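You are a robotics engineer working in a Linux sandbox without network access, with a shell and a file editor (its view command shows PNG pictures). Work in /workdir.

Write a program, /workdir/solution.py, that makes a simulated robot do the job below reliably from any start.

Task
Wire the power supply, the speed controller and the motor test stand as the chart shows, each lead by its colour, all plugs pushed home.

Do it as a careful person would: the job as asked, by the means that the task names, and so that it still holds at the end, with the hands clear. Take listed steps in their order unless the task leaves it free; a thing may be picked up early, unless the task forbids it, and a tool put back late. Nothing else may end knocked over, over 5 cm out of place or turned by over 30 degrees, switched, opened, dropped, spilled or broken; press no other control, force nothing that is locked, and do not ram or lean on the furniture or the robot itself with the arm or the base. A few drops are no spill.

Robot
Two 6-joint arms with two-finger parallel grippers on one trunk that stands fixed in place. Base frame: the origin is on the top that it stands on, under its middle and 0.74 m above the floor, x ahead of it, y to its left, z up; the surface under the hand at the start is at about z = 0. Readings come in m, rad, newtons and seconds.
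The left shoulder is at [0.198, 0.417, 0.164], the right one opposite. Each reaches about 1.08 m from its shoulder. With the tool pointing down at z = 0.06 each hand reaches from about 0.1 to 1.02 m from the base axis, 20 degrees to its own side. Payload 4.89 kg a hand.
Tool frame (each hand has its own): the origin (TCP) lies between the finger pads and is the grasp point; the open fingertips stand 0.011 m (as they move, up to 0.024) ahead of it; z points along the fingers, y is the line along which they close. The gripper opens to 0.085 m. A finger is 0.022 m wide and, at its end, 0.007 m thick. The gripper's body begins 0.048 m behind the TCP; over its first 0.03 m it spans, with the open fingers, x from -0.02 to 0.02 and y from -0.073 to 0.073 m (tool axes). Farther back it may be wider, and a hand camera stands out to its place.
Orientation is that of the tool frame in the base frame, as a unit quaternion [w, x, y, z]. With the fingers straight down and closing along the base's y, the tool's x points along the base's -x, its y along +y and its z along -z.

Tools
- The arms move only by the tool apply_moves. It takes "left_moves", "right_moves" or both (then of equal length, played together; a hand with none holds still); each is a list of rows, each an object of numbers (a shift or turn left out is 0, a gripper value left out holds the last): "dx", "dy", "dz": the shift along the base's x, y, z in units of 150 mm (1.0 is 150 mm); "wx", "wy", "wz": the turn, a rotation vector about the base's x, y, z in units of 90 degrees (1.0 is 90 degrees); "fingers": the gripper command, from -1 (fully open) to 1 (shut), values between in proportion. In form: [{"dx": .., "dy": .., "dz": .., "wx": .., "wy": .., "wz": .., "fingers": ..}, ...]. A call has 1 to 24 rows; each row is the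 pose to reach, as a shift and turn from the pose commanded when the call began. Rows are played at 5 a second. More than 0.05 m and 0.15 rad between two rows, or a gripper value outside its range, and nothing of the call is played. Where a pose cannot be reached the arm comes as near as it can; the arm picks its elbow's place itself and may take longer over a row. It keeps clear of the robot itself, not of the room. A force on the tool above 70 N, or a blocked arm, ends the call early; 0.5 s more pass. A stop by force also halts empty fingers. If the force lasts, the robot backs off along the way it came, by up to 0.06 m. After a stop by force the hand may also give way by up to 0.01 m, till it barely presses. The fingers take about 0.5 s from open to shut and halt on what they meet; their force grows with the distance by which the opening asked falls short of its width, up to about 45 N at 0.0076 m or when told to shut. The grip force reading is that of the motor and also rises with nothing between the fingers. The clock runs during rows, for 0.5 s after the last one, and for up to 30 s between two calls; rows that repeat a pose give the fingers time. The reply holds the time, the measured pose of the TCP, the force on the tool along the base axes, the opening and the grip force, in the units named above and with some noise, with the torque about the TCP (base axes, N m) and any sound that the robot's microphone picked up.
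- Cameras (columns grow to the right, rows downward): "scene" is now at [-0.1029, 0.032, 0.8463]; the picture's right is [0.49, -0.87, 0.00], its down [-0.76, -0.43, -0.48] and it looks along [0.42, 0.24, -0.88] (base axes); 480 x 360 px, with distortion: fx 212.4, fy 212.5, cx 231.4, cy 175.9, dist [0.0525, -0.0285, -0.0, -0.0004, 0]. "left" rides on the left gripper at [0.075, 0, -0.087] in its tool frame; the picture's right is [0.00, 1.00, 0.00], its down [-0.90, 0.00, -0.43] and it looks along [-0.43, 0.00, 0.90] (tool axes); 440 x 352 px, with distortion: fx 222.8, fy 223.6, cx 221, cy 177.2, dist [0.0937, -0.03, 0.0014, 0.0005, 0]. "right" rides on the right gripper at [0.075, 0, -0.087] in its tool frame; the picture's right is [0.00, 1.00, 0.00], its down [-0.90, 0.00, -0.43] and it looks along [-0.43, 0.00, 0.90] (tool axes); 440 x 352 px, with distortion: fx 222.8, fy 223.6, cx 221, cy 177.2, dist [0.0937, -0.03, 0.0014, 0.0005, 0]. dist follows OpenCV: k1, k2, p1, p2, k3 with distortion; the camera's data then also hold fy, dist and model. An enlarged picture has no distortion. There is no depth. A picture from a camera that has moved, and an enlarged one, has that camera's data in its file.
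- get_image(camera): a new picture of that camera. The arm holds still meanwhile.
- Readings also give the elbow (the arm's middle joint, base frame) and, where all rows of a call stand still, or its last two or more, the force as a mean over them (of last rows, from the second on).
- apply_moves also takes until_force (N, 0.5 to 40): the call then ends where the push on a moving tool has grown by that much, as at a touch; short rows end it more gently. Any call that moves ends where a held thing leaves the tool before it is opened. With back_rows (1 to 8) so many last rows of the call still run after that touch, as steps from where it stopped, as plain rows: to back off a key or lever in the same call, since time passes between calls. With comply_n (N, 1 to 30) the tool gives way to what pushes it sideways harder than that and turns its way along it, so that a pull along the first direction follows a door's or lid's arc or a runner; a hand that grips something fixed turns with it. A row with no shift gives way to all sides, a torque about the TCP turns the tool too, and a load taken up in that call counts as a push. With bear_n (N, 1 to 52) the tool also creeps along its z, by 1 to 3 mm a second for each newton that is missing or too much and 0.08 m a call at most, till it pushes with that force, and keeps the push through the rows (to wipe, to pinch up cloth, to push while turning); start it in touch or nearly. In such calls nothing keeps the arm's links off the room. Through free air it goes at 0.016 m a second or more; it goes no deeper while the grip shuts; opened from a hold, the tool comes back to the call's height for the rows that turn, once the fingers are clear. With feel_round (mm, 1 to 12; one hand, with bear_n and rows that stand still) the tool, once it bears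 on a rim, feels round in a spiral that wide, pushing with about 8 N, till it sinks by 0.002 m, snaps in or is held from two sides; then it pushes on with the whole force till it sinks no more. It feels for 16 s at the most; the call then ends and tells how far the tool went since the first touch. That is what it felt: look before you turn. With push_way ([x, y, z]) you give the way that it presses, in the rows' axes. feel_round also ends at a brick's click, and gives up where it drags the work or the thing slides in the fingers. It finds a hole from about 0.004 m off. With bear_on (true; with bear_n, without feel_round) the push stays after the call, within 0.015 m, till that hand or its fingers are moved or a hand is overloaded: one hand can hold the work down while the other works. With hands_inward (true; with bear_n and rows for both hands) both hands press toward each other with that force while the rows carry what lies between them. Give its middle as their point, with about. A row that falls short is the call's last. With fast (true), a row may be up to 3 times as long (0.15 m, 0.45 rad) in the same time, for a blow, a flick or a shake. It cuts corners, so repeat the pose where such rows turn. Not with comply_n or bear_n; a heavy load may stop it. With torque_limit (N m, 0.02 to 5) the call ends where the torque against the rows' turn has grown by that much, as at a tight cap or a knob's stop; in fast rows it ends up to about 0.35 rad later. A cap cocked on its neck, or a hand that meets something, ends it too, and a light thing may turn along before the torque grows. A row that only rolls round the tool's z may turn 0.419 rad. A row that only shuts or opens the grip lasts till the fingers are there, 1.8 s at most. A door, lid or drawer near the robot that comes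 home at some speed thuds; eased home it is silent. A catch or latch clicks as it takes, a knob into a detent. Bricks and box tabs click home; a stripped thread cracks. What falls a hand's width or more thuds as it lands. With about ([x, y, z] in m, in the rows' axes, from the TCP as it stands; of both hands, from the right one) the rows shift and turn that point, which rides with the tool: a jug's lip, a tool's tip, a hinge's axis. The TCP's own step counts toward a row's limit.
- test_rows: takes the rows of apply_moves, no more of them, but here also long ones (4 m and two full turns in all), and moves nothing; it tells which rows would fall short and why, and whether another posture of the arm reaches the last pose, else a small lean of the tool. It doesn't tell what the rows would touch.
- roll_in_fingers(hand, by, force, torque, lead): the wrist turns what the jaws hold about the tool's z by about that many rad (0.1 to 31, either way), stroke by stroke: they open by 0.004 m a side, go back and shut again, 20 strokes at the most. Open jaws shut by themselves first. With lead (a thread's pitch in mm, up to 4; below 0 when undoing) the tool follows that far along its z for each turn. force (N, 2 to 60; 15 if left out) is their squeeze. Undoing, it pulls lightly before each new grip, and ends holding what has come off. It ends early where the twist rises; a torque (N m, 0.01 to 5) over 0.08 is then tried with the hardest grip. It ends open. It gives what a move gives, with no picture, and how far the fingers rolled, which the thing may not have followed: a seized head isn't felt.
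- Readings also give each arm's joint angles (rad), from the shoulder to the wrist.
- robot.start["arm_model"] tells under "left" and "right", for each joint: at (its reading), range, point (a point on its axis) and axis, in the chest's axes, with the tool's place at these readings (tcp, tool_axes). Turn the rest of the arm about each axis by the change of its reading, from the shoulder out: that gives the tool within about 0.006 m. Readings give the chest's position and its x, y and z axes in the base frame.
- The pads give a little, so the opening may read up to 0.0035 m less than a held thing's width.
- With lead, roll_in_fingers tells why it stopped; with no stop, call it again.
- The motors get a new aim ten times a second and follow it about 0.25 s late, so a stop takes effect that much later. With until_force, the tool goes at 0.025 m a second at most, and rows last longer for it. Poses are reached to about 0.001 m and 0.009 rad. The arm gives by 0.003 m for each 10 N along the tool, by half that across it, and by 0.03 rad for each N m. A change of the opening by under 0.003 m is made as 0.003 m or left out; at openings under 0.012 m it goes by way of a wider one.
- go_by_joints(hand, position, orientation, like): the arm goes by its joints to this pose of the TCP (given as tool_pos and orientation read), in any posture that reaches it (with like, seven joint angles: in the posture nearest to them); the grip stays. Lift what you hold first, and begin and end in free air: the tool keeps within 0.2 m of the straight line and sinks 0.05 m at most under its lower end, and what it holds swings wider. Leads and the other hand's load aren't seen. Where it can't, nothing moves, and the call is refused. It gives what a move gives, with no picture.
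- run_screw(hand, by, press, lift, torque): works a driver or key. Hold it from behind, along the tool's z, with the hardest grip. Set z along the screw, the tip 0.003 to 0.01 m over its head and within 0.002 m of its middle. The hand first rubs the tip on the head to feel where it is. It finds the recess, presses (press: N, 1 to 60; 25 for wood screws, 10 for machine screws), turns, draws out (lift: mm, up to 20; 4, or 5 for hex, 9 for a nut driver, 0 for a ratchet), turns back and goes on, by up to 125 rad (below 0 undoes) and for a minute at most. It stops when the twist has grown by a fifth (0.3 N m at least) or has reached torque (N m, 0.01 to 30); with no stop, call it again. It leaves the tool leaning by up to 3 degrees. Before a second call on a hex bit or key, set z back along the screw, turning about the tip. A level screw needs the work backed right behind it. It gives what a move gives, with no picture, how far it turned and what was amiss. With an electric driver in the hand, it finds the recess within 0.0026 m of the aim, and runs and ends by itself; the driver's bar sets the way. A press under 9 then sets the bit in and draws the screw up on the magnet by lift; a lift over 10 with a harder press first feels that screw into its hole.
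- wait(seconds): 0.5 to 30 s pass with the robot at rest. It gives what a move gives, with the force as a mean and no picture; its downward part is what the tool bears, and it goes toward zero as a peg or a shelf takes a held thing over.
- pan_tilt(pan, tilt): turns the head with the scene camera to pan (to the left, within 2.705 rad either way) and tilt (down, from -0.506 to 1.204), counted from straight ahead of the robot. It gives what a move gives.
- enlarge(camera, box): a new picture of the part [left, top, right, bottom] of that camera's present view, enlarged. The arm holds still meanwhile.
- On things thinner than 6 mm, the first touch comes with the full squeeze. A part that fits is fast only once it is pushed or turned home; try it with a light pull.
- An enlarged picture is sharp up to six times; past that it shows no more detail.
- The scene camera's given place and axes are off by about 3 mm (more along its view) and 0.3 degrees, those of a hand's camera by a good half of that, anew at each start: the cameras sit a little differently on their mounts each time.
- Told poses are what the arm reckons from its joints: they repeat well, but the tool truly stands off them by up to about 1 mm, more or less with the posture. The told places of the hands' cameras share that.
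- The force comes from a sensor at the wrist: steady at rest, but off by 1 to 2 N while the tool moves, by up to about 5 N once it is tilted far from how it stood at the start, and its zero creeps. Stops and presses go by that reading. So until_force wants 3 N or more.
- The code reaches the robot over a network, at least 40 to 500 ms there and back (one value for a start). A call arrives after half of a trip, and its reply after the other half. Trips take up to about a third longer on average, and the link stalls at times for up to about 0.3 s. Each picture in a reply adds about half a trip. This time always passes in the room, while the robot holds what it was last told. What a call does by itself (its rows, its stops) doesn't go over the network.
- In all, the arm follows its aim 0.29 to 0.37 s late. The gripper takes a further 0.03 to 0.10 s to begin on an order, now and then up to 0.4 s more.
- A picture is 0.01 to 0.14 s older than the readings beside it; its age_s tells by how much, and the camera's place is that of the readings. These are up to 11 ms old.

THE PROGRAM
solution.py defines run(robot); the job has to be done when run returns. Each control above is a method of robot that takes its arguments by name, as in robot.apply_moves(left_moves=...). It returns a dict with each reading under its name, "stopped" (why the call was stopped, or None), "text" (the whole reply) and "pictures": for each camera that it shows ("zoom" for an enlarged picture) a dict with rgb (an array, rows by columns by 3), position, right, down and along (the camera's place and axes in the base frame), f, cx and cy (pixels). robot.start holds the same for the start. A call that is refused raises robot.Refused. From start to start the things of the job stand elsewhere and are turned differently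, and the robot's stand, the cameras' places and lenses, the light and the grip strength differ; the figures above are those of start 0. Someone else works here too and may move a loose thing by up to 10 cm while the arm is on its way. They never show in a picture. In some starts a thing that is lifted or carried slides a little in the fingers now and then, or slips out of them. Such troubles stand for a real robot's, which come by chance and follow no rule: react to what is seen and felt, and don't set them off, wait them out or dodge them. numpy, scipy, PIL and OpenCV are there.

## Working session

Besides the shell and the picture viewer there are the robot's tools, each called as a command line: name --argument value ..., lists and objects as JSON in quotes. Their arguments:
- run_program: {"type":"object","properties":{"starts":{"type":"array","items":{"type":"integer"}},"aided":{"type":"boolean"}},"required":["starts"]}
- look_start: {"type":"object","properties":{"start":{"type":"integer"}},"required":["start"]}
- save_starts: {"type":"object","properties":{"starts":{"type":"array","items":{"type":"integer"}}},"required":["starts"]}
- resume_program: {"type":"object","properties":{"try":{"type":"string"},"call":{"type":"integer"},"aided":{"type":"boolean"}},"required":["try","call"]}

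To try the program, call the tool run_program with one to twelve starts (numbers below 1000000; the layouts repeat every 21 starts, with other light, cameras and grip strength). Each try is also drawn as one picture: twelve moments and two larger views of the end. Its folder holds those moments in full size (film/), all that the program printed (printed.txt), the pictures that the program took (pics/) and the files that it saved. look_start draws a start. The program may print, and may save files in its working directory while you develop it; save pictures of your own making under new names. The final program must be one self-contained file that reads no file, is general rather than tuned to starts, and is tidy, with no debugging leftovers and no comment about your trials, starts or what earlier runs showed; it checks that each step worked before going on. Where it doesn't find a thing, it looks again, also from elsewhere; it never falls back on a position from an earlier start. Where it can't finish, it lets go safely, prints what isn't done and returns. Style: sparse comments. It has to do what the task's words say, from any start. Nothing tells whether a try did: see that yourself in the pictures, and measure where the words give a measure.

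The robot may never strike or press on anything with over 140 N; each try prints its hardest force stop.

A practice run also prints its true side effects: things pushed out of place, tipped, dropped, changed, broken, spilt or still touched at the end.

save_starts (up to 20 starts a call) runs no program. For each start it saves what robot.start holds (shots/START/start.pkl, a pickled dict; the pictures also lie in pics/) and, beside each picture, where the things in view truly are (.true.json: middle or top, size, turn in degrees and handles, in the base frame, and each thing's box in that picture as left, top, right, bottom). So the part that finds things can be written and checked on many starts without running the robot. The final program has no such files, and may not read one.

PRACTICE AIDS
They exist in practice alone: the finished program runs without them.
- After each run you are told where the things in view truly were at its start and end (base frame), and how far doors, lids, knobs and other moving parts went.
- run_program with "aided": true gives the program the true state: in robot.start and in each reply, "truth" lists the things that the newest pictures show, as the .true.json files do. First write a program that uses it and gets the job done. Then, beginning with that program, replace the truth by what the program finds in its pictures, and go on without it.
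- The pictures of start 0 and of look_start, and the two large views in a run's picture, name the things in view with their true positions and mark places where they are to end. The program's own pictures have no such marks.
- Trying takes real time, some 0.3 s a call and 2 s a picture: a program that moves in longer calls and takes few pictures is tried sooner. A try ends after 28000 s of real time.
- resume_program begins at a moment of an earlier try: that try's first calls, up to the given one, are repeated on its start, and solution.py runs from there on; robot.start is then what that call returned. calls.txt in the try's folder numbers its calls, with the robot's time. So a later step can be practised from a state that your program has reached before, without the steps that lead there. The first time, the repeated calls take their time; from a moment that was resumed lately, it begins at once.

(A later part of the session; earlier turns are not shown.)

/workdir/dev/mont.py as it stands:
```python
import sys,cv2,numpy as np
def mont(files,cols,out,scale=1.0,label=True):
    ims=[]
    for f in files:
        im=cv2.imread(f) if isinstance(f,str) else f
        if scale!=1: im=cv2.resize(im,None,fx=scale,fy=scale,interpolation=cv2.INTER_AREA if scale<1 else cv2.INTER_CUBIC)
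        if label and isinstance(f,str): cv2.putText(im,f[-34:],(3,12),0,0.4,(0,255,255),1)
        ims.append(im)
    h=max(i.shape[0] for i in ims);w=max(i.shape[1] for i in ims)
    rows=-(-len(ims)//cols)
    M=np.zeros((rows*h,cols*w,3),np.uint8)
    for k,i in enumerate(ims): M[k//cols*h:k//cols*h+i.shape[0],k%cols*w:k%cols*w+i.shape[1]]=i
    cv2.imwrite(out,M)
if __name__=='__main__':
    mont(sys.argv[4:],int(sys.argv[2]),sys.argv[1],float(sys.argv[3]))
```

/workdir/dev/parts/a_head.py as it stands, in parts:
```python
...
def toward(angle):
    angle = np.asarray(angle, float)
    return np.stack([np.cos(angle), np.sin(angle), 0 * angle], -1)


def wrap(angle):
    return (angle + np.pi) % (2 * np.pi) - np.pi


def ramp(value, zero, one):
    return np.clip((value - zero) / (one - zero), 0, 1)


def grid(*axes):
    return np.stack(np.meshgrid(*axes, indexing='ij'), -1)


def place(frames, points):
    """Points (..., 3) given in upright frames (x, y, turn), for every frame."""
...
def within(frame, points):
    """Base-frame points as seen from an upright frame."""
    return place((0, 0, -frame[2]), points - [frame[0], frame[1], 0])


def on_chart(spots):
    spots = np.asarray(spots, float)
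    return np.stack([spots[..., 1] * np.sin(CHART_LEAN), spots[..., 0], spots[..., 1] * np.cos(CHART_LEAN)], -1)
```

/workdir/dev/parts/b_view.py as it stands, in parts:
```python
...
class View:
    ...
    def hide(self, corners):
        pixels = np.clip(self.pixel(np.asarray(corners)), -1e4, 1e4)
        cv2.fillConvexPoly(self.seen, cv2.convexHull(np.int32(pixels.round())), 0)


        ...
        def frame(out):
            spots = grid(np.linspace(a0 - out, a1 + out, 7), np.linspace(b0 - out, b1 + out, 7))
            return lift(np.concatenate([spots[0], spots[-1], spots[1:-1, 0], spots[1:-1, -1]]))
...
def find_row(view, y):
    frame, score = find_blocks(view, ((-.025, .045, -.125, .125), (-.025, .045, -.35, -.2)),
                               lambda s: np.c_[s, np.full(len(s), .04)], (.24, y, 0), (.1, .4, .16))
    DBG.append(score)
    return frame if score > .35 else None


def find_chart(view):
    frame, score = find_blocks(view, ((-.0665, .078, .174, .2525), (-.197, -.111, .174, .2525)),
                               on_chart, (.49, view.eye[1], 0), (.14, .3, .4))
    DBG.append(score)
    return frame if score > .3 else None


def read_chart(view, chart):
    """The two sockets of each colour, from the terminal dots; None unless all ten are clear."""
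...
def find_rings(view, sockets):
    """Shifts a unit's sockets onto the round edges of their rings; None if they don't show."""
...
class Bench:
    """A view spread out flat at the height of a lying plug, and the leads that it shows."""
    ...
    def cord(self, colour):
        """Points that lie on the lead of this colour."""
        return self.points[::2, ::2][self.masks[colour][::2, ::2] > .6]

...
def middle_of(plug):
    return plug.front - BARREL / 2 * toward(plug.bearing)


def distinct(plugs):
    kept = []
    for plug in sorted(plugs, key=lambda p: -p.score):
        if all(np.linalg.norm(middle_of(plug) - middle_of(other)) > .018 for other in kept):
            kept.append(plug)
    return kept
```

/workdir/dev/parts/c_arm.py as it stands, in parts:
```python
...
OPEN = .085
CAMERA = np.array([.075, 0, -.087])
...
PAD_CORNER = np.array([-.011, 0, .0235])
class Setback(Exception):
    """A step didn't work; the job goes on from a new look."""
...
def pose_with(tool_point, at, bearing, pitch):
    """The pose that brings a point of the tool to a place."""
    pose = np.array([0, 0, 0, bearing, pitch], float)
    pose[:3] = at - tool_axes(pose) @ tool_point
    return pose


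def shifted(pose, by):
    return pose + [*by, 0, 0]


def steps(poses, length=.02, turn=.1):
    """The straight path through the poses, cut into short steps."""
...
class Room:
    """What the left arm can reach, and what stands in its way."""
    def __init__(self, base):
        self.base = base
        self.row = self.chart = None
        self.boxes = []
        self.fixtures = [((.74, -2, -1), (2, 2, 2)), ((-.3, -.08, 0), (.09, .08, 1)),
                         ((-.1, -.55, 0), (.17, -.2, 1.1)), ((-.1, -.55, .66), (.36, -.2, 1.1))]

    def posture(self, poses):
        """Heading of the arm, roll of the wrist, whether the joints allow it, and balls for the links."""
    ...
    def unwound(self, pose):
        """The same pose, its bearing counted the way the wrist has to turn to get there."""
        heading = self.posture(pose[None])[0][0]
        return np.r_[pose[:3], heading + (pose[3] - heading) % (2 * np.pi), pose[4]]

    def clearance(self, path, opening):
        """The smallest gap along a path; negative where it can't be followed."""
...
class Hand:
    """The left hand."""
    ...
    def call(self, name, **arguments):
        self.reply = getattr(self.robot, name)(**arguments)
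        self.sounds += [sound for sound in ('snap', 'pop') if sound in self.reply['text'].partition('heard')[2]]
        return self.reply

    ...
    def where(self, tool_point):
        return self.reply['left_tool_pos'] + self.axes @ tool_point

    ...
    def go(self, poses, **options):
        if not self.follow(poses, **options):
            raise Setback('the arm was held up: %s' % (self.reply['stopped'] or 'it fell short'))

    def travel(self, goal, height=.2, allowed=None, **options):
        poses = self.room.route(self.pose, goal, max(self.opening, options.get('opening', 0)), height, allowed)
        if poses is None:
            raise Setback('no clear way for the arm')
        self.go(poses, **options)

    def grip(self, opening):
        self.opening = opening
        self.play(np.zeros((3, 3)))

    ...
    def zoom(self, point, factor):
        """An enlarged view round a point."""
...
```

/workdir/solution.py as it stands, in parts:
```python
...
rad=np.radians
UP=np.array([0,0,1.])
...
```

```bash
cd /workdir/dev; python3 - <<'E'
p='parts/b_view.py';s=open(p).read()
s=s.replace("middle_of(other)) > .018","middle_of(other)) > .028")
import re
s=re.sub(r" *DBG.append\(.*\)\n","",s)
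open(p,'w').write(s)
p='parts/c_arm.py';s=open(p).read()
s=s.replace("((-.1, -.55, .66), (.36, -.2, 1.1))","((-.1, -.5, .66), (.36, -.21, 1.1))")
open(p,'w').write(s)
E
cat > parts/d_job.py <<'E'
# ---------------------------------------------------------------- the job

TAKE, SET = rad(45), rad(-45)
NARROW = .024
GRIP_AT = .0205
PIN_WAY = np.array([1, 0, 1]) / np.sqrt(2)
PIN_TIP = PAD_CORNER + .0055 * np.array([1, 0, -1]) / np.sqrt(2) + (GRIP_AT + PIN) * PIN_WAY
LAID_OUT = .27

Grasp = namedtuple('Grasp', 'cost plug pose opening')
Landing = namedtuple('Landing', 'cost socket poses plug')


def over(grasp):
    return shifted(grasp, .11 * UP - .03 * toward(grasp[3]))


class Job:
    def __init__(self, robot):
        self.robot = robot
        shoulder = np.add(robot.start['chest position'], robot.start['arm_model']['left']['point'][0])
        self.room = Room(shoulder)
        self.hand = Hand(robot, self.room)
        self.wiring = {}
        self.sockets = None
        self.seated = set()
        self.plugs, self.cords = {}, {}
        self.bias = np.zeros(3)

    # ---- finding things

    def raise_arms(self):
        """Lifts both hands and parks the right one high over its own shoulder."""
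        def rows(side, goal, count):
            shift = (goal - np.array(self.hand.reply[side + '_tool_pos'])) / .15
            return [dict(zip(('dx', 'dy', 'dz'), map(float, shift * k / count))) for k in range(1, count + 1)]

        tops = {side: np.r_[self.hand.reply[side + '_tool_pos'][:2], .42] for side in ('left', 'right')}
        self.hand.call('apply_moves', **{side + '_moves': rows(side, top, 6) for side, top in tops.items()})
        self.hand.call('apply_moves', right_moves=rows('right', np.array([.3, -.29, .69]), 18))

    def look_from(self, eye, pitch, height=.2):
        self.hand.travel(pose_with(CAMERA, eye, np.pi, rad(pitch)), height, opening=OPEN, rest=2)

    def find_units(self):
        for y in (.3, .1, .5, .2):
            self.look_from((.36, y, .52), 20, .4)
            row = find_row(self.hand.view(), y)
            if row is not None:
                self.room.row = row
                self.sockets = place(row, SOCKET_AT)
                self.update_room()
                return
        raise Setback('the controller and the motor stand are not to be seen')

    def study_chart(self):
        y = .27
        for other in (.1, .45, .2, .35, 0, .55):
            self.look_from((.29, y, .47), -25, .4)
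            chart = find_chart(self.hand.view())
            if chart is not None and abs(chart[1] - y) < .09:
                wiring = read_chart(self.hand.zoom(place(chart, on_chart([(0, .17)]))[0], 1.2), chart)
                if wiring:
                    self.room.chart, self.wiring = chart, wiring
                    return
            y = other if chart is None or abs(chart[1] - y) < .02 else chart[1]
        raise Setback('the chart cannot be read')

    def find_sockets(self):
        rough = place(self.room.row, SOCKET_AT)
        for unit in map(list, UNITS):
            middle = rough[unit].mean(0)
            for x, y, z in ((.04, 0, .27), (.08, .05, .25), (.08, -.05, .3), (.13, 0, .25)):
                self.look_from(middle + [x, y, z], 12)
                rings = find_rings(self.hand.zoom(middle, 1.9), rough[unit])
                if rings is not None:
                    self.sockets[unit] = rings
                    break
            else:
                raise Setback('the socket %s is not to be seen' % SOCKETS[unit[0]])
        slope, _ = np.polyfit(self.sockets[:, 1], self.sockets[:, 0], 1)
        middle = (self.sockets - place((0, 0, -slope), SOCKET_AT)).mean(0)
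        self.room.row = np.array([middle[0], middle[1], -slope])
        self.update_room()

    def solids(self):
        """Boxes round the units and the seated plugs, in the row's frame."""
        boxes = [(np.array(low), np.array(high)) for _, low, high in HOUSINGS]
        tops = within(self.room.row, self.sockets)
        return boxes + [(tops[k] - [RADIUS, RADIUS, 0], tops[k] + [RADIUS, RADIUS, .04]) for k in self.seated]

    def update_room(self):
        beyond = [((-1, .49, 0), (1, 2, .08)), ((-1, -2, 0), (1, -.64, .08))]
        self.room.boxes = self.solids() + beyond

    def bench(self, view, low, high, cell):
        for lo, hi in self.solids():
            view.hide(place(self.room.row, grid(*zip(lo - .002, hi + .002)).reshape(-1, 3)))
        edge = CHART_WIDTH / 2 + .004
        view.hide(place(self.room.chart, on_chart(grid([-edge, edge], [-.004, CHART_LENGTH + .01]).reshape(-1, 2))))
        return Bench(view, low, high, cell)

    def open_colours(self):
        return [colour for colour, ends in self.wiring.items() if not self.seated >= set(ends)]

    def survey(self, stations=(-.32, 0, .32), out=.115):
        """Looks along the bench for the leads that aren't wired yet."""
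        plugs, cords = {c: [] for c in self.open_colours()}, {c: [] for c in self.open_colours()}
        eyes = place(self.room.row, np.array([(out, y, .4) for y in stations]))
        if abs(eyes[0, 1] - self.hand.pose[1]) > abs(eyes[-1, 1] - self.hand.pose[1]):
            eyes = eyes[::-1]
        for eye in eyes:
            self.look_from(eye, 5)
            view = self.hand.zoom(eye * [1, 1, 0] + [.04, 0, 0], 1.7)
            bench = self.bench(view, eye - [.2, .24, 0], eye + [.24, .24, 0], .001)
            for colour in plugs:
                plugs[colour] += [p._replace(score=p.score - abs(p.front[1] - eye[1])) for p in bench.plugs(colour)]
                cords[colour].append(bench.cord(colour))
        self.plugs = {colour: distinct(found) for colour, found in plugs.items()}
        self.cords = {colour: np.concatenate(found) for colour, found in cords.items()}

    # ---- planning

    def other_leads(self, colour):
        return np.concatenate([points for c, points in self.cords.items() if c != colour] + [np.zeros((0, 3))])

    def grasps(self, plug, others, margin=.003):
        """The ways to take a lying plug, best first."""
        spot = (plug.front - GRIP_AT * toward(plug.bearing)) * [1, 1, 0] + .0005 * UP
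        near = np.abs(within((*spot[:2], plug.bearing), others))
        crowd = min(1, ((near[:, 0] < .014) & (near[:, 1] < .013)).sum() / 8)
        crowd += .3 * min(1, ((near[:, 0] < .03) & (near[:, 1] < .021)).sum() / 20)
        found = []
        for skew in (0, -.2, .2, -.4, .4):
            opening = NARROW + .008 * abs(skew)
            pose = self.room.unwound(pose_with(PAD_CORNER, spot, plug.bearing + skew, TAKE))
            gap = self.room.clearance(steps([over(pose), shifted(pose, .04 * UP), pose]), opening)
            if gap > margin and self.room.clearance(over(pose)[None], OPEN) > .01:
                found.append(Grasp(crowd + abs(skew) + .3 * ramp(gap, .012, .003), plug, pose, opening))
        return sorted(found, key=lambda g: g.cost)

    def seat_pose(self, socket, bearing, tip=PIN_TIP, depth=PIN):
        return self.room.unwound(pose_with(tip, self.sockets[socket] + self.bias - depth * UP, bearing, SET))

    def before(self, socket, bearing):
        return shifted(self.seat_pose(socket, bearing), .045 * UP + .05 * toward(bearing))

    def approaches(self, socket):
        """Bearings from which the hand can seat a plug in this socket, best first."""
        found = []
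        for turn in rad([0, 10, -10, 20, -20, 30, -30, 40, -40]):
            bearing = self.room.row[2] + turn
            seat = self.seat_pose(socket, bearing)
            path = steps([self.before(socket, bearing), shifted(seat, .03 * UP), shifted(seat, .012 * UP)])
            away = steps([shifted(seat, .004 * UP), shifted(seat, .03 * toward(bearing) + .008 * UP)])
            turned = [[0, 0, 0, d, 0] for d in (-.05, .05)]
            gap = min(self.room.clearance(np.concatenate([path + d, away[::-1] + d]), NARROW) for d in turned)
            if gap > .004:
                found.append((abs(turn), bearing))
        return [bearing for _, bearing in sorted(found)]

    def lay_down(self, socket, bearing, tip):
        """Poses that lower a hanging lead so that its free plug's pin lands at `tip`."""
        end = self.before(socket, bearing)
        start = tip + .06 * toward(bearing)
        late = np.array([start[0] - .03, end[1] + .25 * (start[1] - end[1]), .14])
        return [self.room.unwound(np.r_[p, bearing, pitch]) for p, pitch in
                ((start + .34 * UP, 0), (start + .26 * UP, 0), (late, SET / 2), (end[:3], SET))]

    # ---- handling

    def look_close(self, plug):
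        view = self.hand.zoom(middle_of(plug), 2.6)
        middle = middle_of(plug)
        return self.bench(view, middle - .08, middle + .08, .0005)

    def take(self, grasp):
        plug = grasp.plug
        for _ in range(3):
            self.hand.travel(over(grasp.pose), opening=OPEN, rest=2)
            bench = self.look_close(plug)
            found = sorted(bench.plugs(plug.colour), key=lambda p: np.linalg.norm(p.front - plug.front))
            if not found:
                raise Setback('the %s plug is no longer there' % plug.colour)
            others = np.concatenate([bench.cord(c)[::4] for c in INKS if c != plug.colour])
            options = self.grasps(found[0], others)
            if not options:
                raise Setback('no room to take the %s plug' % plug.colour)
            moved = np.linalg.norm(found[0].front - plug.front)
            grasp, plug = options[0], found[0]
            if moved < .02:
                break
        above = shifted(grasp.pose, .035 * UP)
        self.hand.go([above], opening=grasp.opening, step=.03)
        self.hand.go([shifted(grasp.pose, .008 * UP), grasp.pose], step=.01)
        self.hand.grip(0)
        if not .009 < self.hand.width < .014:
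            raise Setback('the fingers did not close on the %s plug alone' % plug.colour)
        self.hand.go([above], step=.015, rest=0)


E
cat > hook.py <<'E'

# ======== dev hooks
import time, sys, pickle, traceback
np.set_printoptions(precision=4, suppress=True, linewidth=200)
LOG = open('log.txt', 'w')
def log(*a):
    print(*a, file=LOG, flush=True)
def brief(r):
    h = JOB.hand; p = h.pose
    extra = [l for l in r['text'].split('\n') if not l.startswith(('left_', 'right_', 'chest', 'clock', 'head', 'left joints', 'right joints', 'truth'))]
    return 't%.1f p%s %.0f/%.0f j6 %.2f F%s T%s w%.4f g%.0f %s %s' % (r['clock'], p[:3], np.degrees(p[3]), np.degrees(p[4]), r['left_joint angles'][6], np.round(r['left_wrist_force'], 1), np.round(r['left_wrist_torque'], 2), r['left_gripper_width'], r['left_grasp_force'], r['stopped'] or '', ' '.join(extra)[:200])
NC = [0]
_call = Hand.call
def call(self, name, **kw):
    t = time.time(); r = _call(self, name, **kw); NC[0] += 1
    f = sys._getframe(1); names = []
    while f and len(names) < 2:
        if isinstance(f.f_locals.get('self'), Job) or f.f_code.co_name == 'run': names.append(f.f_code.co_name)
        f = f.f_back
    log('%3d %s %s %.0fs' % (NC[0], '<'.join(names), name if name != 'apply_moves' else 'mv%d' % len(kw.get('left_moves', [])), time.time() - t), brief(r) if name not in ('get_image', 'enlarge') else '')
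    return r
Hand.call = call
_init = Job.__init__
def init(self, robot):
    global JOB
    _init(self, robot); JOB = self
Job.__init__ = init
def scene(P=None, k=2.):
    pic = JOB.robot.start['pictures'].get('scene') or SCENE
    if P is None: P = JOB.hand.pose[:3] * [1, 1, .5]
    q = np.array([pic[a] for a in ('right', 'down', 'along')]) @ (np.array(P) - pic['position'])
    u = np.clip(pic['f'] * q[0] / q[2] + pic['cx'], 240 / k, 480 - 240 / k); v = np.clip(pic['f'] * q[1] / q[2] + pic['cy'], 180 / k, 360 - 180 / k)
    JOB.robot.enlarge(camera='scene', box=[int(u - 240 / k), int(v - 180 / k), int(u + 240 / k), int(v + 180 / k)]); NC[0] += 1
    log('%3d scene' % NC[0])
def save(tag=''):
    j = JOB
    log('STATE%s' % tag, NC[0], repr(dict(row=j.room.row.round(5).tolist(), chart=j.room.chart.round(4).tolist(), wiring={c: tuple(map(int, e)) for c, e in j.wiring.items()}, sockets=j.sockets.round(5).tolist(), seated=sorted(map(int, j.seated)), bias=j.bias.round(5).tolist(), opening=float(j.hand.opening))))
def restore(j, d):
    j.room.row = np.array(d['row']); j.room.chart = np.array(d['chart']); j.wiring = d['wiring']; j.sockets = np.array(d['sockets']); j.seated = set(d['seated']); j.bias = np.array(d['bias']); j.hand.opening = d['opening']; j.update_room()
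E
cat > build.py <<'E'
import sys,glob,pickle
src=''.join(open(f).read() for f in sorted(glob.glob('/workdir/dev/parts/*.py')))
for f in sys.argv[1:]:src+=open('/workdir/dev/'+f).read()
compile(src,'s','exec');open('/workdir/solution.py','w').write(src.rstrip()+'\n');print(len(src.split('\n')),'lines')
E
cat > x1.py <<'E'
def run(robot):
    j=Job(robot);h=j.hand
    j.raise_arms();j.find_units();log('row',j.room.row);j.study_chart();log('chart',j.room.chart,j.wiring);j.find_sockets()
    log('row',j.room.row,((j.sockets-place(j.room.row,SOCKET_AT))[[0,2,7],:2]*1000).round(1).tolist())
    j.survey();save()
    for c,P in j.plugs.items():
        for p in P:log(c,p.front[:2],round(np.degrees(p.bearing)),round(p.score,2),[round(g.cost,2) for g in j.grasps(p,j.other_leads(c))])
    for k in range(10):log(SOCKETS[k],j.sockets[k],np.degrees(j.approaches(k)).round())
    G=sorted([g for c in j.plugs for p in j.plugs[c] for g in j.grasps(p,j.other_leads(c))],key=lambda g:g.cost+.2*list(INKS).index(g.plug.colour))
    g=G[0];log('take',g);j.take(g);save();h.zoom(h.where(PIN_TIP-.015*PIN_WAY),4)
    s=j.wiring[g.plug.colour][0];b=j.approaches(s)[0]
    S=j.sockets[s];side=-1 if wrap(b-j.room.posture(j.before(s,b)[None])[0][0])>0 else 1
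    tip=np.array([S[0]+.135,S[1]+side*.26,0]);P=j.lay_down(s,b,tip);log('tip',tip,P,j.room.clearance(steps(P),.012))
    p=h.pose;h.go([np.r_[p[:2],.15,p[3:]]],step=.025,rest=0)
    h.travel(P[0],height=.34,step=.025);save();scene();h.go(P[1:2],step=.02);scene()
    h.go(P[2:],step=.02);save();scene(tip);h.zoom(h.where(PIN_TIP-.015*PIN_WAY),4)
E
python3 build.py hook.py x1.py
```

```text
761 lines
```

run_program --starts '[0,7,8,3]'

```text
start 0: the program crashed; ended at 12 s after 4 calls; force stops 0; side effects: none; picture: runs/009_start0/film.png
truly, at the start (base frame, m): red test lead middle [0.369, 0.22, 0.005]; red banana plug middle [0.25, 0.292, 0.009], turned 25.0 degrees; red banana plug middle [0.386, 0.062, 0.006], turned -14.0 degrees; black test lead middle [0.33, 0.615, 0.003]; black banana plug middle [0.334, 0.789, 0.006], turned 0.0 degrees; yellow test lead middle [0.299, 0.137, 0.003]; yellow banana plug middle [0.299, 0.311, 0.006], turned 1.0 degrees; yellow banana plug middle [0.299, -0.037, 0.006], turned 179.0 degrees; blue test lead middle [0.375, 0.374, 0.003]; blue banana plug middle [0.375, 0.548, 0.006], turned -1.0 degrees; blue banana plug middle [0.405, 0.208, 0.006], turned -153.0 degrees; white test lead middle [0.401, 0.516, 0.003]; white banana plug middle [0.387, 0.689, 0.006], turned 7.0 degrees; white banana plug middle [0.415, 0.342, 0.006], turned 153.0 degrees; retract box middle [0.255, 1.005, 0.016], turned -90.0 degrees; receiver box middle [0.205, 1.12, 0.012], turned -90.0 degrees
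truly, at the end (base frame, m): red test lead middle [0.369, 0.22, 0.005]; red banana plug middle [0.25, 0.292, 0.009], turned 25.0 degrees; red banana plug middle [0.386, 0.062, 0.006], turned -14.0 degrees; black test lead middle [0.33, 0.615, 0.003]; black banana plug middle [0.334, 0.789, 0.006], turned 0.0 degrees; black banana plug middle [0.326, 0.441, 0.006], turned 1.0 degrees; yellow test lead middle [0.299, 0.137, 0.003]; yellow banana plug middle [0.299, 0.311, 0.006], turned 1.0 degrees; yellow banana plug middle [0.299, -0.037, 0.006], turned 179.0 degrees; blue test lead middle [0.375, 0.374, 0.003]; blue banana plug middle [0.375, 0.548, 0.006], turned -1.0 degrees; blue banana plug middle [0.405, 0.208, 0.006], turned -153.0 degrees; white test lead middle [0.401, 0.516, 0.003]; white banana plug middle [0.387, 0.689, 0.006], turned 7.0 degrees; white banana plug middle [0.415, 0.342, 0.006], turned 153.0 degrees; wiring chart middle [0.567, 0.489, 0.133], turned -91.0 degrees
Traceback (most recent call last):
  File "solution.py", line 747, in run
    j.raise_arms();j.find_units();log('row',j.room.row);j.study_chart();log('chart',j.room.chart,j.wiring);j.find_sockets()
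                   ~~~~~~~~~~~~^^
  File "solution.py", line 552, in find_units
    row = find_row(self.hand.view(), y)
                   ~~~~~~~~~~~~~~^^
  File "solution.py", line 492, in view
    return View(self.call('get_image', camera='left')['pictures']['left'], self.width)
                                                                           ^^^^^^^^^^
  File "solution.py", line 445, in width
    return self.reply['left_gripper_width']
           ~~~~~~~~~~^^^^^^^^^^^^^^^^^^^^^^
KeyError: 'left_gripper_width'

start 7: the program crashed; ended at 9 s after 4 calls; force stops 0; side effects: none; picture: runs/009_start7/film.png
truly, at the start (base frame, m): red test lead middle [0.373, -0.017, 0.003]; red banana plug middle [0.37, 0.157, 0.006], turned 2.0 degrees; red banana plug middle [0.376, -0.191, 0.006], turned 4.0 degrees; black test lead middle [0.308, 0.459, 0.003]; black banana plug middle [0.321, 0.627, 0.006], turned 9.0 degrees; black banana plug middle [0.303, 0.292, 0.006], turned -174.0 degrees; yellow test lead middle [0.321, -0.067, 0.003]; yellow banana plug middle [0.305, 0.107, 0.006], turned 6.0 degrees; yellow banana plug middle [0.338, -0.24, 0.006], turned -179.0 degrees; blue test lead middle [0.404, 0.203, 0.003]; blue banana plug middle [0.392, 0.376, 0.006], turned 6.0 degrees; blue banana plug middle [0.417, 0.029, 0.006], turned 6.0 degrees; white test lead middle [0.313, 0.389, 0.004]; white banana plug middle [0.329, 0.216, 0.006], turned -174.0 degrees; wiring chart middle [0.551, 0.311, 0.133], turned -85.0 degrees
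truly, at the end (base frame, m): red test lead middle [0.373, -0.017, 0.003]; red banana plug middle [0.37, 0.157, 0.006], turned 2.0 degrees; red banana plug middle [0.376, -0.191, 0.006], turned 4.0 degrees; black test lead middle [0.308, 0.459, 0.003]; black banana plug middle [0.321, 0.627, 0.006], turned 9.0 degrees; black banana plug middle [0.303, 0.292, 0.006], turned -174.0 degrees; yellow test lead middle [0.321, -0.067, 0.003]; yellow banana plug middle [0.305, 0.107, 0.006], turned 6.0 degrees; yellow banana plug middle [0.338, -0.24, 0.006], turned -179.0 degrees; blue test lead middle [0.404, 0.203, 0.003]; blue banana plug middle [0.392, 0.376, 0.006], turned 6.0 degrees; blue banana plug middle [0.417, 0.029, 0.006], turned 6.0 degrees; white test lead middle [0.313, 0.389, 0.004]; white banana plug middle [0.284, 0.558, 0.006], turned 15.0 degrees; white banana plug middle [0.329, 0.216, 0.006], turned -174.0 degrees; wiring chart middle [0.551, 0.311, 0.133], turned -85.0 degrees
Traceback (most recent call last):
  File "solution.py", line 747, in run
    j.raise_arms();j.find_units();log('row',j.room.row);j.study_chart();log('chart',j.room.chart,j.wiring);j.find_sockets()
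                   ~~~~~~~~~~~~^^
  File "solution.py", line 552, in find_units
    row = find_row(self.hand.view(), y)
                   ~~~~~~~~~~~~~~^^
  File "solution.py", line 492, in view
    return View(self.call('get_image', camera='left')['pictures']['left'], self.width)
                                                                           ^^^^^^^^^^
  File "solution.py", line 445, in width
    return self.reply['left_gripper_width']
           ~~~~~~~~~~^^^^^^^^^^^^^^^^^^^^^^
KeyError: 'left_gripper_width'

start 8: the program crashed; ended at 9 s after 4 calls; force stops 0; side effects: none; picture: runs/009_start8/film.png
truly, at the start (base frame, m): red test lead middle [0.405, -0.195, 0.003]; red banana plug middle [0.431, -0.023, 0.006], turned -7.0 degrees; red banana plug middle [0.378, -0.367, 0.006], turned -6.0 degrees; black test lead middle [0.298, 0.26, 0.003]; black banana plug middle [0.296, 0.434, 0.006], turned 2.0 degrees; black banana plug middle [0.3, 0.087, 0.006], turned 3.0 degrees; yellow test lead middle [0.333, -0.21, 0.003]; yellow banana plug middle [0.37, -0.04, 0.006], turned -11.0 degrees; blue test lead middle [0.408, 0.044, 0.003]; blue banana plug middle [0.412, 0.218, 0.006], turned 1.0 degrees; blue banana plug middle [0.405, -0.13, 0.006], turned 1.0 degrees; white test lead middle [0.332, 0.157, 0.003]; white banana plug middle [0.357, 0.329, 0.006], turned -7.0 degrees; white banana plug middle [0.307, -0.015, 0.006], turned -6.0 degrees; wiring chart middle [0.603, 0.123, 0.133], turned -85.0 degrees
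truly, at the end (base frame, m): red test lead middle [0.405, -0.195, 0.003]; red banana plug middle [0.431, -0.023, 0.006], turned -7.0 degrees; red banana plug middle [0.378, -0.367, 0.006], turned -6.0 degrees; black test lead middle [0.298, 0.26, 0.003]; black banana plug middle [0.296, 0.434, 0.006], turned 2.0 degrees; black banana plug middle [0.3, 0.087, 0.006], turned 3.0 degrees; yellow test lead middle [0.333, -0.21, 0.003]; yellow banana plug middle [0.37, -0.04, 0.006], turned -11.0 degrees; yellow banana plug middle [0.295, -0.38, 0.006], turned 164.0 degrees; blue test lead middle [0.408, 0.044, 0.003]; blue banana plug middle [0.412, 0.218, 0.006], turned 1.0 degrees; blue banana plug middle [0.405, -0.13, 0.006], turned 1.0 degrees; white test lead middle [0.332, 0.157, 0.003]; white banana plug middle [0.357, 0.329, 0.006], turned -7.0 degrees; white banana plug middle [0.307, -0.015, 0.006], turned -6.0 degrees; wiring chart middle [0.603, 0.123, 0.133], turned -85.0 degrees
Traceback (most recent call last):
  File "solution.py", line 747, in run
    j.raise_arms();j.find_units();log('row',j.room.row);j.study_chart();log('chart',j.room.chart,j.wiring);j.find_sockets()
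                   ~~~~~~~~~~~~^^
  File "solution.py", line 552, in find_units
    row = find_row(self.hand.view(), y)
                   ~~~~~~~~~~~~~~^^
  File "solution.py", line 492, in view
    return View(self.call('get_image', camera='left')['pictures']['left'], self.width)
                                                                           ^^^^^^^^^^
  File "solution.py", line 445, in width
    return self.reply['left_gripper_width']
           ~~~~~~~~~~^^^^^^^^^^^^^^^^^^^^^^
KeyError: 'left_gripper_width'

start 3: the program crashed; ended at 10 s after 4 calls; force stops 0; side effects: none; picture: runs/009_start3/film.png
truly, at the start (base frame, m): red test lead middle [0.405, 0.114, 0.003]; red banana plug middle [0.363, 0.283, 0.006], turned 11.0 degrees; red banana plug middle [0.448, -0.054, 0.006], turned -167.0 degrees; black test lead middle [0.298, 0.591, 0.003]; black banana plug middle [0.289, 0.764, 0.006], turned 4.0 degrees; black banana plug middle [0.307, 0.417, 0.006], turned 5.0 degrees; yellow test lead middle [0.301, 0.137, 0.003]; blue test lead middle [0.403, 0.381, 0.003]; blue banana plug middle [0.391, 0.217, 0.006], turned 18.0 degrees; white test lead middle [0.399, 0.574, 0.003]; white banana plug middle [0.422, 0.747, 0.006], turned -6.0 degrees; white banana plug middle [0.381, 0.402, 0.006], turned -2.0 degrees; wiring chart middle [0.556, 0.287, 0.133], turned -98.0 degrees; retract box middle [0.255, 0.955, 0.016], turned -90.0 degrees; spinner box middle [0.115, 1.07, 0.021], turned -90.0 degrees; receiver box middle [0.205, 1.07, 0.012], turned -90.0 degrees
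truly, at the end (base frame, m): red test lead middle [0.405, 0.114, 0.003]; red banana plug middle [0.363, 0.283, 0.006], turned 11.0 degrees; red banana plug middle [0.448, -0.054, 0.006], turned -167.0 degrees; black test lead middle [0.298, 0.591, 0.003]; black banana plug middle [0.289, 0.764, 0.006], turned 4.0 degrees; black banana plug middle [0.307, 0.417, 0.006], turned 5.0 degrees; yellow test lead middle [0.301, 0.137, 0.003]; yellow banana plug middle [0.298, 0.311, 0.006], turned 2.0 degrees; yellow banana plug middle [0.304, -0.037, 0.006], turned 177.0 degrees; blue test lead middle [0.403, 0.381, 0.003]; blue banana plug middle [0.475, 0.538, 0.006], turned 148.0 degrees; blue banana plug middle [0.391, 0.217, 0.006], turned 18.0 degrees; white test lead middle [0.399, 0.574, 0.003]; white banana plug middle [0.422, 0.747, 0.006], turned -6.0 degrees; white banana plug middle [0.381, 0.402, 0.006], turned -2.0 degrees; wiring chart middle [0.556, 0.287, 0.133], turned -98.0 degrees
Traceback (most recent call last):
  File "solution.py", line 747, in run
    j.raise_arms();j.find_units();log('row',j.room.row);j.study_chart();log('chart',j.room.chart,j.wiring);j.find_sockets()
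                   ~~~~~~~~~~~~^^
  File "solution.py", line 552, in find_units
    row = find_row(self.hand.view(), y)
                   ~~~~~~~~~~~~~~^^
  File "solution.py", line 492, in view
    return View(self.call('get_image', camera='left')['pictures']['left'], self.width)
                                                                           ^^^^^^^^^^
  File "solution.py", line 445, in width
    return self.reply['left_gripper_width']
           ~~~~~~~~~~^^^^^^^^^^^^^^^^^^^^^^
KeyError: 'left_gripper_width'
```

```bash
cd /workdir/dev; python3 - <<'E'
p='parts/c_arm.py';s=open(p).read()
s=s.replace("        self.reply = getattr(self.robot, name)(**arguments)\n","        self.reply = {**self.reply, **getattr(self.robot, name)(**arguments)}\n")
open(p,'w').write(s)
E
python3 build.py hook.py x1.py
```

```text
761 lines
```

run_program --starts '[3]' --aided true

```text
start 3: the program ran to its end; ended at 64 s after 36 calls; force stops 0; side effects: red lead b is still touched; picture: runs/010_start3/film.png
truly, at the start (base frame, m): red test lead middle [0.405, 0.114, 0.003]; red banana plug middle [0.363, 0.283, 0.006], turned 11.0 degrees; red banana plug middle [0.448, -0.054, 0.006], turned -167.0 degrees; black test lead middle [0.298, 0.591, 0.003]; black banana plug middle [0.289, 0.764, 0.006], turned 4.0 degrees; black banana plug middle [0.307, 0.417, 0.006], turned 5.0 degrees; yellow test lead middle [0.301, 0.137, 0.003]; blue test lead middle [0.403, 0.381, 0.003]; blue banana plug middle [0.391, 0.217, 0.006], turned 18.0 degrees; white test lead middle [0.399, 0.574, 0.003]; white banana plug middle [0.422, 0.747, 0.006], turned -6.0 degrees; white banana plug middle [0.381, 0.402, 0.006], turned -2.0 degrees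; wiring chart middle [0.556, 0.287, 0.133], turned -98.0 degrees; retract box middle [0.255, 0.955, 0.016], turned -90.0 degrees; spinner box middle [0.115, 1.07, 0.021], turned -90.0 degrees; receiver box middle [0.205, 1.07, 0.012], turned -90.0 degrees
truly, at the end (base frame, m): red test lead middle [0.253, 0.761, 0.092]; red banana plug middle [0.272, 0.681, 0.12], turned -3.0 degrees; yellow test lead middle [0.299, 0.136, 0.003]; yellow banana plug middle [0.298, 0.311, 0.006], turned -1.0 degrees; yellow banana plug middle [0.304, -0.038, 0.006], turned 174.0 degrees; blue test lead middle [0.396, 0.383, 0.003]; blue banana plug middle [0.475, 0.537, 0.006], turned 110.0 degrees; blue banana plug middle [0.317, 0.23, 0.006], turned -22.0 degrees; white test lead middle [0.399, 0.574, 0.003]; white banana plug middle [0.381, 0.402, 0.006], turned 166.0 degrees; retract box middle [0.255, 0.955, 0.016], turned -90.0 degrees; wheel box middle [0.295, 1.07, 0.015], turned -90.0 degrees; receiver box middle [0.205, 1.07, 0.012], turned -90.0 degrees; spinner box middle [0.115, 1.07, 0.021], turned -90.0 degrees
```

```bash
cd /workdir; D=$(ls -dt runs/* | head -1); echo $D; ls $D; cut -c1-260 $D/log.txt
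```

```text
runs/010_start3
calls.txt
film
film.png
log.txt
pics
printed.txt
solution.py
  1 raise_arms<run mv6 4s t1.9 p[0.1582 0.7987 0.4206] 180/0 j6 -1.67 F[ 0.8 -0.2 -0.5] T[0.03 0.12 0.  ] w0.0853 g0  
  2 raise_arms<run mv0 10s t6.3 p[0.1582 0.7986 0.4203] 180/0 j6 -1.67 F[ 0.6 -0.5 -0.9] T[0.08 0.08 0.  ] w0.0853 g0  
  3 look_from<find_units mv16 9s t10.2 p[0.4002 0.3001 0.4121] 180/20 j6 -0.03 F[ 0.8 -0.5 -1.1] T[ 0.04  0.17 -0.01] w0.0853 g0  
  4 find_units<run get_image 1s 
row [0.2267 0.3933 0.0089]
  5 look_from<study_chart mv8 5s t12.8 p[0.3942 0.2701 0.4235] 180/-25 j6 0.06 F[-0.8  0.2 -0.1] T[-0.01 -0.08 -0.02] w0.0853 g0  
  6 study_chart<run get_image 1s 
  7 study_chart<run enlarge 1s 
chart [ 0.4607  0.3014 -0.1511] {'black': (np.int64(1), np.int64(3)), 'red': (np.int64(0), np.int64(2)), 'blue': (np.int64(5), np.int64(7)), 'white': (np.int64(6), np.int64(9)), 'yellow': (np.int64(4), np.int64(8))}
  8 look_from<find_sockets mv14 7s t16.9 p[0.3202 0.6585 0.2286] 180/12 j6 -1.00 F[ 0.7 -0.6 -0.9] T[ 0.07  0.12 -0.01] w0.0853 g0  
  9 find_sockets<run enlarge 1s 
 10 look_from<find_sockets mv9 5s t19.6 p[0.3218 0.3915 0.21  ] 180/12 j6 -0.34 F[ 0.9 -0.1 -0.7] T[0.01 0.16 0.  ] w0.0853 g0  
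 11 find_sockets<run enlarge 1s 
 12 look_from<find_sockets mv9 5s t22.3 p[0.3245 0.1183 0.2085] 180/12 j6 0.45 F[ 0.8 -0.1 -0.7] T[0.   0.13 0.  ] w0.0853 g0  
 13 find_sockets<run enlarge 1s 
row [0.2236 0.3906 0.0012] [[-0.3, -0.0], [-0.6, 0.2], [-0.7, -0.3]]
 14 look_from<survey mv6 4s t24.4 p[0.406  0.0704 0.3074] 180/5 j6 0.50 F[ 0.7 -0.1 -0.8] T[0.02 0.11 0.  ] w0.0853 g0  
 15 survey<run enlarge 1s 
 16 look_from<survey mv11 7s t27.8 p[0.4056 0.391  0.3065] 180/5 j6 -0.30 F[ 0.6  0.  -0.6] T[-0.01  0.09  0.01] w0.0853 g0  
 17 survey<run enlarge 1s 
 18 look_from<survey mv10 6s t31.1 p[0.4054 0.7106 0.3072] 180/5 j6 -0.96 F[ 1.  -0.2 -0.6] T[0.02 0.16 0.01] w0.0853 g0  
 19 survey<run enlarge 1s 
STATE 19 {'row': [0.22357, 0.39057, 0.00117], 'chart': [0.4607, 0.3014, -0.1511], 'wiring': {'black': (1, 3), 'red': (0, 2), 'blue': (5, 7), 'white': (6, 9), 'yellow': (4, 8)}, 'sockets': [[0.22298, 0.68054, 0.06], [0.22342, 0.63055, 0.06], [0.22289, 0.49077, 
black [0.3066 0.4057] 275 1.13 []
red [ 0.449  -0.0658] 284 1.61 [np.float64(0.0), np.float64(0.2), np.float64(0.4)]
red [0.3599 0.294 ] 98 1.44 [np.float64(1.3), np.float64(1.5), np.float64(1.5), np.float64(1.7)]
blue [0.4794 0.5478] 58 1.44 [np.float64(0.19), np.float64(0.39), np.float64(0.55)]
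blue [0.3912 0.2074] 284 1.34 [np.float64(1.3), np.float64(1.5), np.float64(1.7)]
white [0.4215 0.7577] 82 1.61 [np.float64(0.0), np.float64(0.2), np.float64(0.2), np.float64(0.4)]
white [0.3782 0.392 ] 265 1.42 [np.float64(0.12), np.float64(0.32), np.float64(0.32), np.float64(0.52), np.float64(0.52)]
yellow [ 0.3016 -0.0493] 272 1.61 []
yellow [0.2969 0.3207] 88 1.46 []
supply + [0.223  0.6805 0.06  ] [  0. -10.  10. -20.  20. -30.  30. -40.  40.]
supply - [0.2234 0.6305 0.06  ] [  0. -10.  10. -20.  20. -30.  30. -40.  40.]
controller + [0.2229 0.4908 0.04  ] [  0. -10.  10. -20.  20. -30.  30. -40.]
controller - [0.2233 0.4458 0.04  ] [  0. -10.  10. -20.  20. -30. -40.]
A [0.2239 0.3808 0.04  ] [-10. -20. -30. -40.]
B [0.2243 0.3358 0.04  ] [-20. -30. -40.]
C [0.2247 0.2908 0.04  ] [-40.]
U [0.2232 0.1602 0.04  ] [ 0. 10. 20. 30. 40.]
V [0.2236 0.1152 0.04  ] [  0. -10.  10.  20.  30.  40.]
W [0.224  0.0702 0.04  ] [20. 30. 40.]
take Grasp(cost=np.float64(0.0), plug=Plug(colour='red', front=array([ 0.449 , -0.0658,  0.006 ]), bearing=np.float64(4.953588572250789), score=np.float64(1.6050092507724316)), pose=array([ 0.442 , -0.0374,  0.0249,  4.9536,  0.7854]), opening=0.024)
 20 take<run mv13 7s t35.1 p[0.4148 0.3319 0.2507] 235/26 j6 0.58 F[ 0.5  0.6 -0.5] T[-0.16  0.11  0.02] w0.0853 g0  
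 21 take<run mv13 7s t38.4 p[ 0.4351 -0.008   0.1344] 283/45 j6 2.32 F[-1.6  2.  -0.7] T[-0.36 -0.14  0.16] w0.0853 g0  
 22 look_close<take enlarge 1s 
 23 take<run mv4 3s t40.2 p[ 0.4432 -0.0404  0.0603] 284/45 j6 2.40 F[-1.2  2.1 -0.5] T[-0.35 -0.09  0.12] w0.0245 g0  
 24 take<run mv5 5s t41.9 p[ 0.4433 -0.0404  0.025 ] 284/45 j6 2.40 F[-1.6  1.2 -0.3] T[-0.28 -0.13  0.17] w0.0245 g0  
 25 take<run mv3 5s t43.5 p[ 0.4433 -0.0403  0.0252] 284/45 j6 2.40 F[-1.2  1.5  0.5] T[-0.32 -0.13  0.15] w0.0119 g42  
 26 take<run mv3 8s t45.1 p[ 0.4422 -0.0406  0.0599] 284/45 j6 2.40 F[-0.9  2.4 -1.5] T[-0.45 -0.08  0.07] w0.0119 g42  
STATE 26 {'row': [0.22357, 0.39057, 0.00117], 'chart': [0.4607, 0.3014, -0.1511], 'wiring': {'black': (1, 3), 'red': (0, 2), 'blue': (5, 7), 'white': (6, 9), 'yellow': (4, 8)}, 'sockets': [[0.22298, 0.68054, 0.06], [0.22342, 0.63055, 0.06], [0.22289, 0.49077, 
 27 run enlarge 1s 
tip [0.358  0.9405 0.    ] [array([0.418 , 0.9406, 0.34  , 6.2844, 0.    ]), array([0.418 , 0.9406, 0.26  , 6.2844, 0.    ]), array([ 0.388 ,  0.7456,  0.14  ,  6.2844, -0.3927]), array([ 0.2919,  0.6806,  0.1343,  6.2844, -0.7854])] 0.0520914093097837
 28 run mv4 9s t46.8 p[ 0.4418 -0.04    0.15  ] 284/45 j6 2.40 F[-0.9  1.3 -1.2] T[-0.32 -0.08  0.09] w0.0119 g42  
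 29 run mv21 32s t51.8 p[0.4304 0.4503 0.2448] 322/23 j6 1.76 F[-1.1  0.7 -0.2] T[-0.11 -0.15  0.02] w0.0119 g42  
 30 run mv21 30s t56.7 p[0.4185 0.9405 0.3402] 360/-0 j6 1.95 F[ 0.  -0.2 -0.7] T[ 0.04  0.   -0.01] w0.0119 g42  
STATE 30 {'row': [0.22357, 0.39057, 0.00117], 'chart': [0.4607, 0.3014, -0.1511], 'wiring': {'black': (1, 3), 'red': (0, 2), 'blue': (5, 7), 'white': (6, 9), 'yellow': (4, 8)}, 'sockets': [[0.22298, 0.68054, 0.06], [0.22342, 0.63055, 0.06], [0.22289, 0.49077, 
 31 scene
 32 run mv6 11s t58.9 p[0.4179 0.9402 0.2594] 361/0 j6 1.97 F[ 0.4  0.  -0.6] T[0.   0.06 0.  ] w0.0119 g42  
 33 scene
 34 run mv19 27s t63.5 p[0.2915 0.6811 0.1349] 360/-45 j6 2.46 F[ 2.1 -0.4 -2.1] T[-0.02  0.4  -0.04] w0.0119 g42  
STATE 34 {'row': [0.22357, 0.39057, 0.00117], 'chart': [0.4607, 0.3014, -0.1511], 'wiring': {'black': (1, 3), 'red': (0, 2), 'blue': (5, 7), 'white': (6, 9), 'yellow': (4, 8)}, 'sockets': [[0.22298, 0.68054, 0.06], [0.22342, 0.63055, 0.06], [0.22289, 0.49077, 
 35 scene
 36 run enlarge 2s 
```

```bash
cd /workdir; D=runs/010_start3; ls $D/pics/*.png | xargs -n1 basename | tr '\n' ' '; python3 dev/mont.py dev/m1.png 4 1.0 $(ls $D/pics/*zoom.png)
```

```text
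000_left.png 000_right.png 000_scene.png 005_left.png 008_left.png 009_zoom.png 011_zoom.png 014_zoom.png 016_zoom.png 018_zoom.png 021_zoom.png 023_zoom.png 027_zoom.png 033_zoom.png 039_zoom.png 042_zoom.png 045_zoom.png 046_zoom.png 
```

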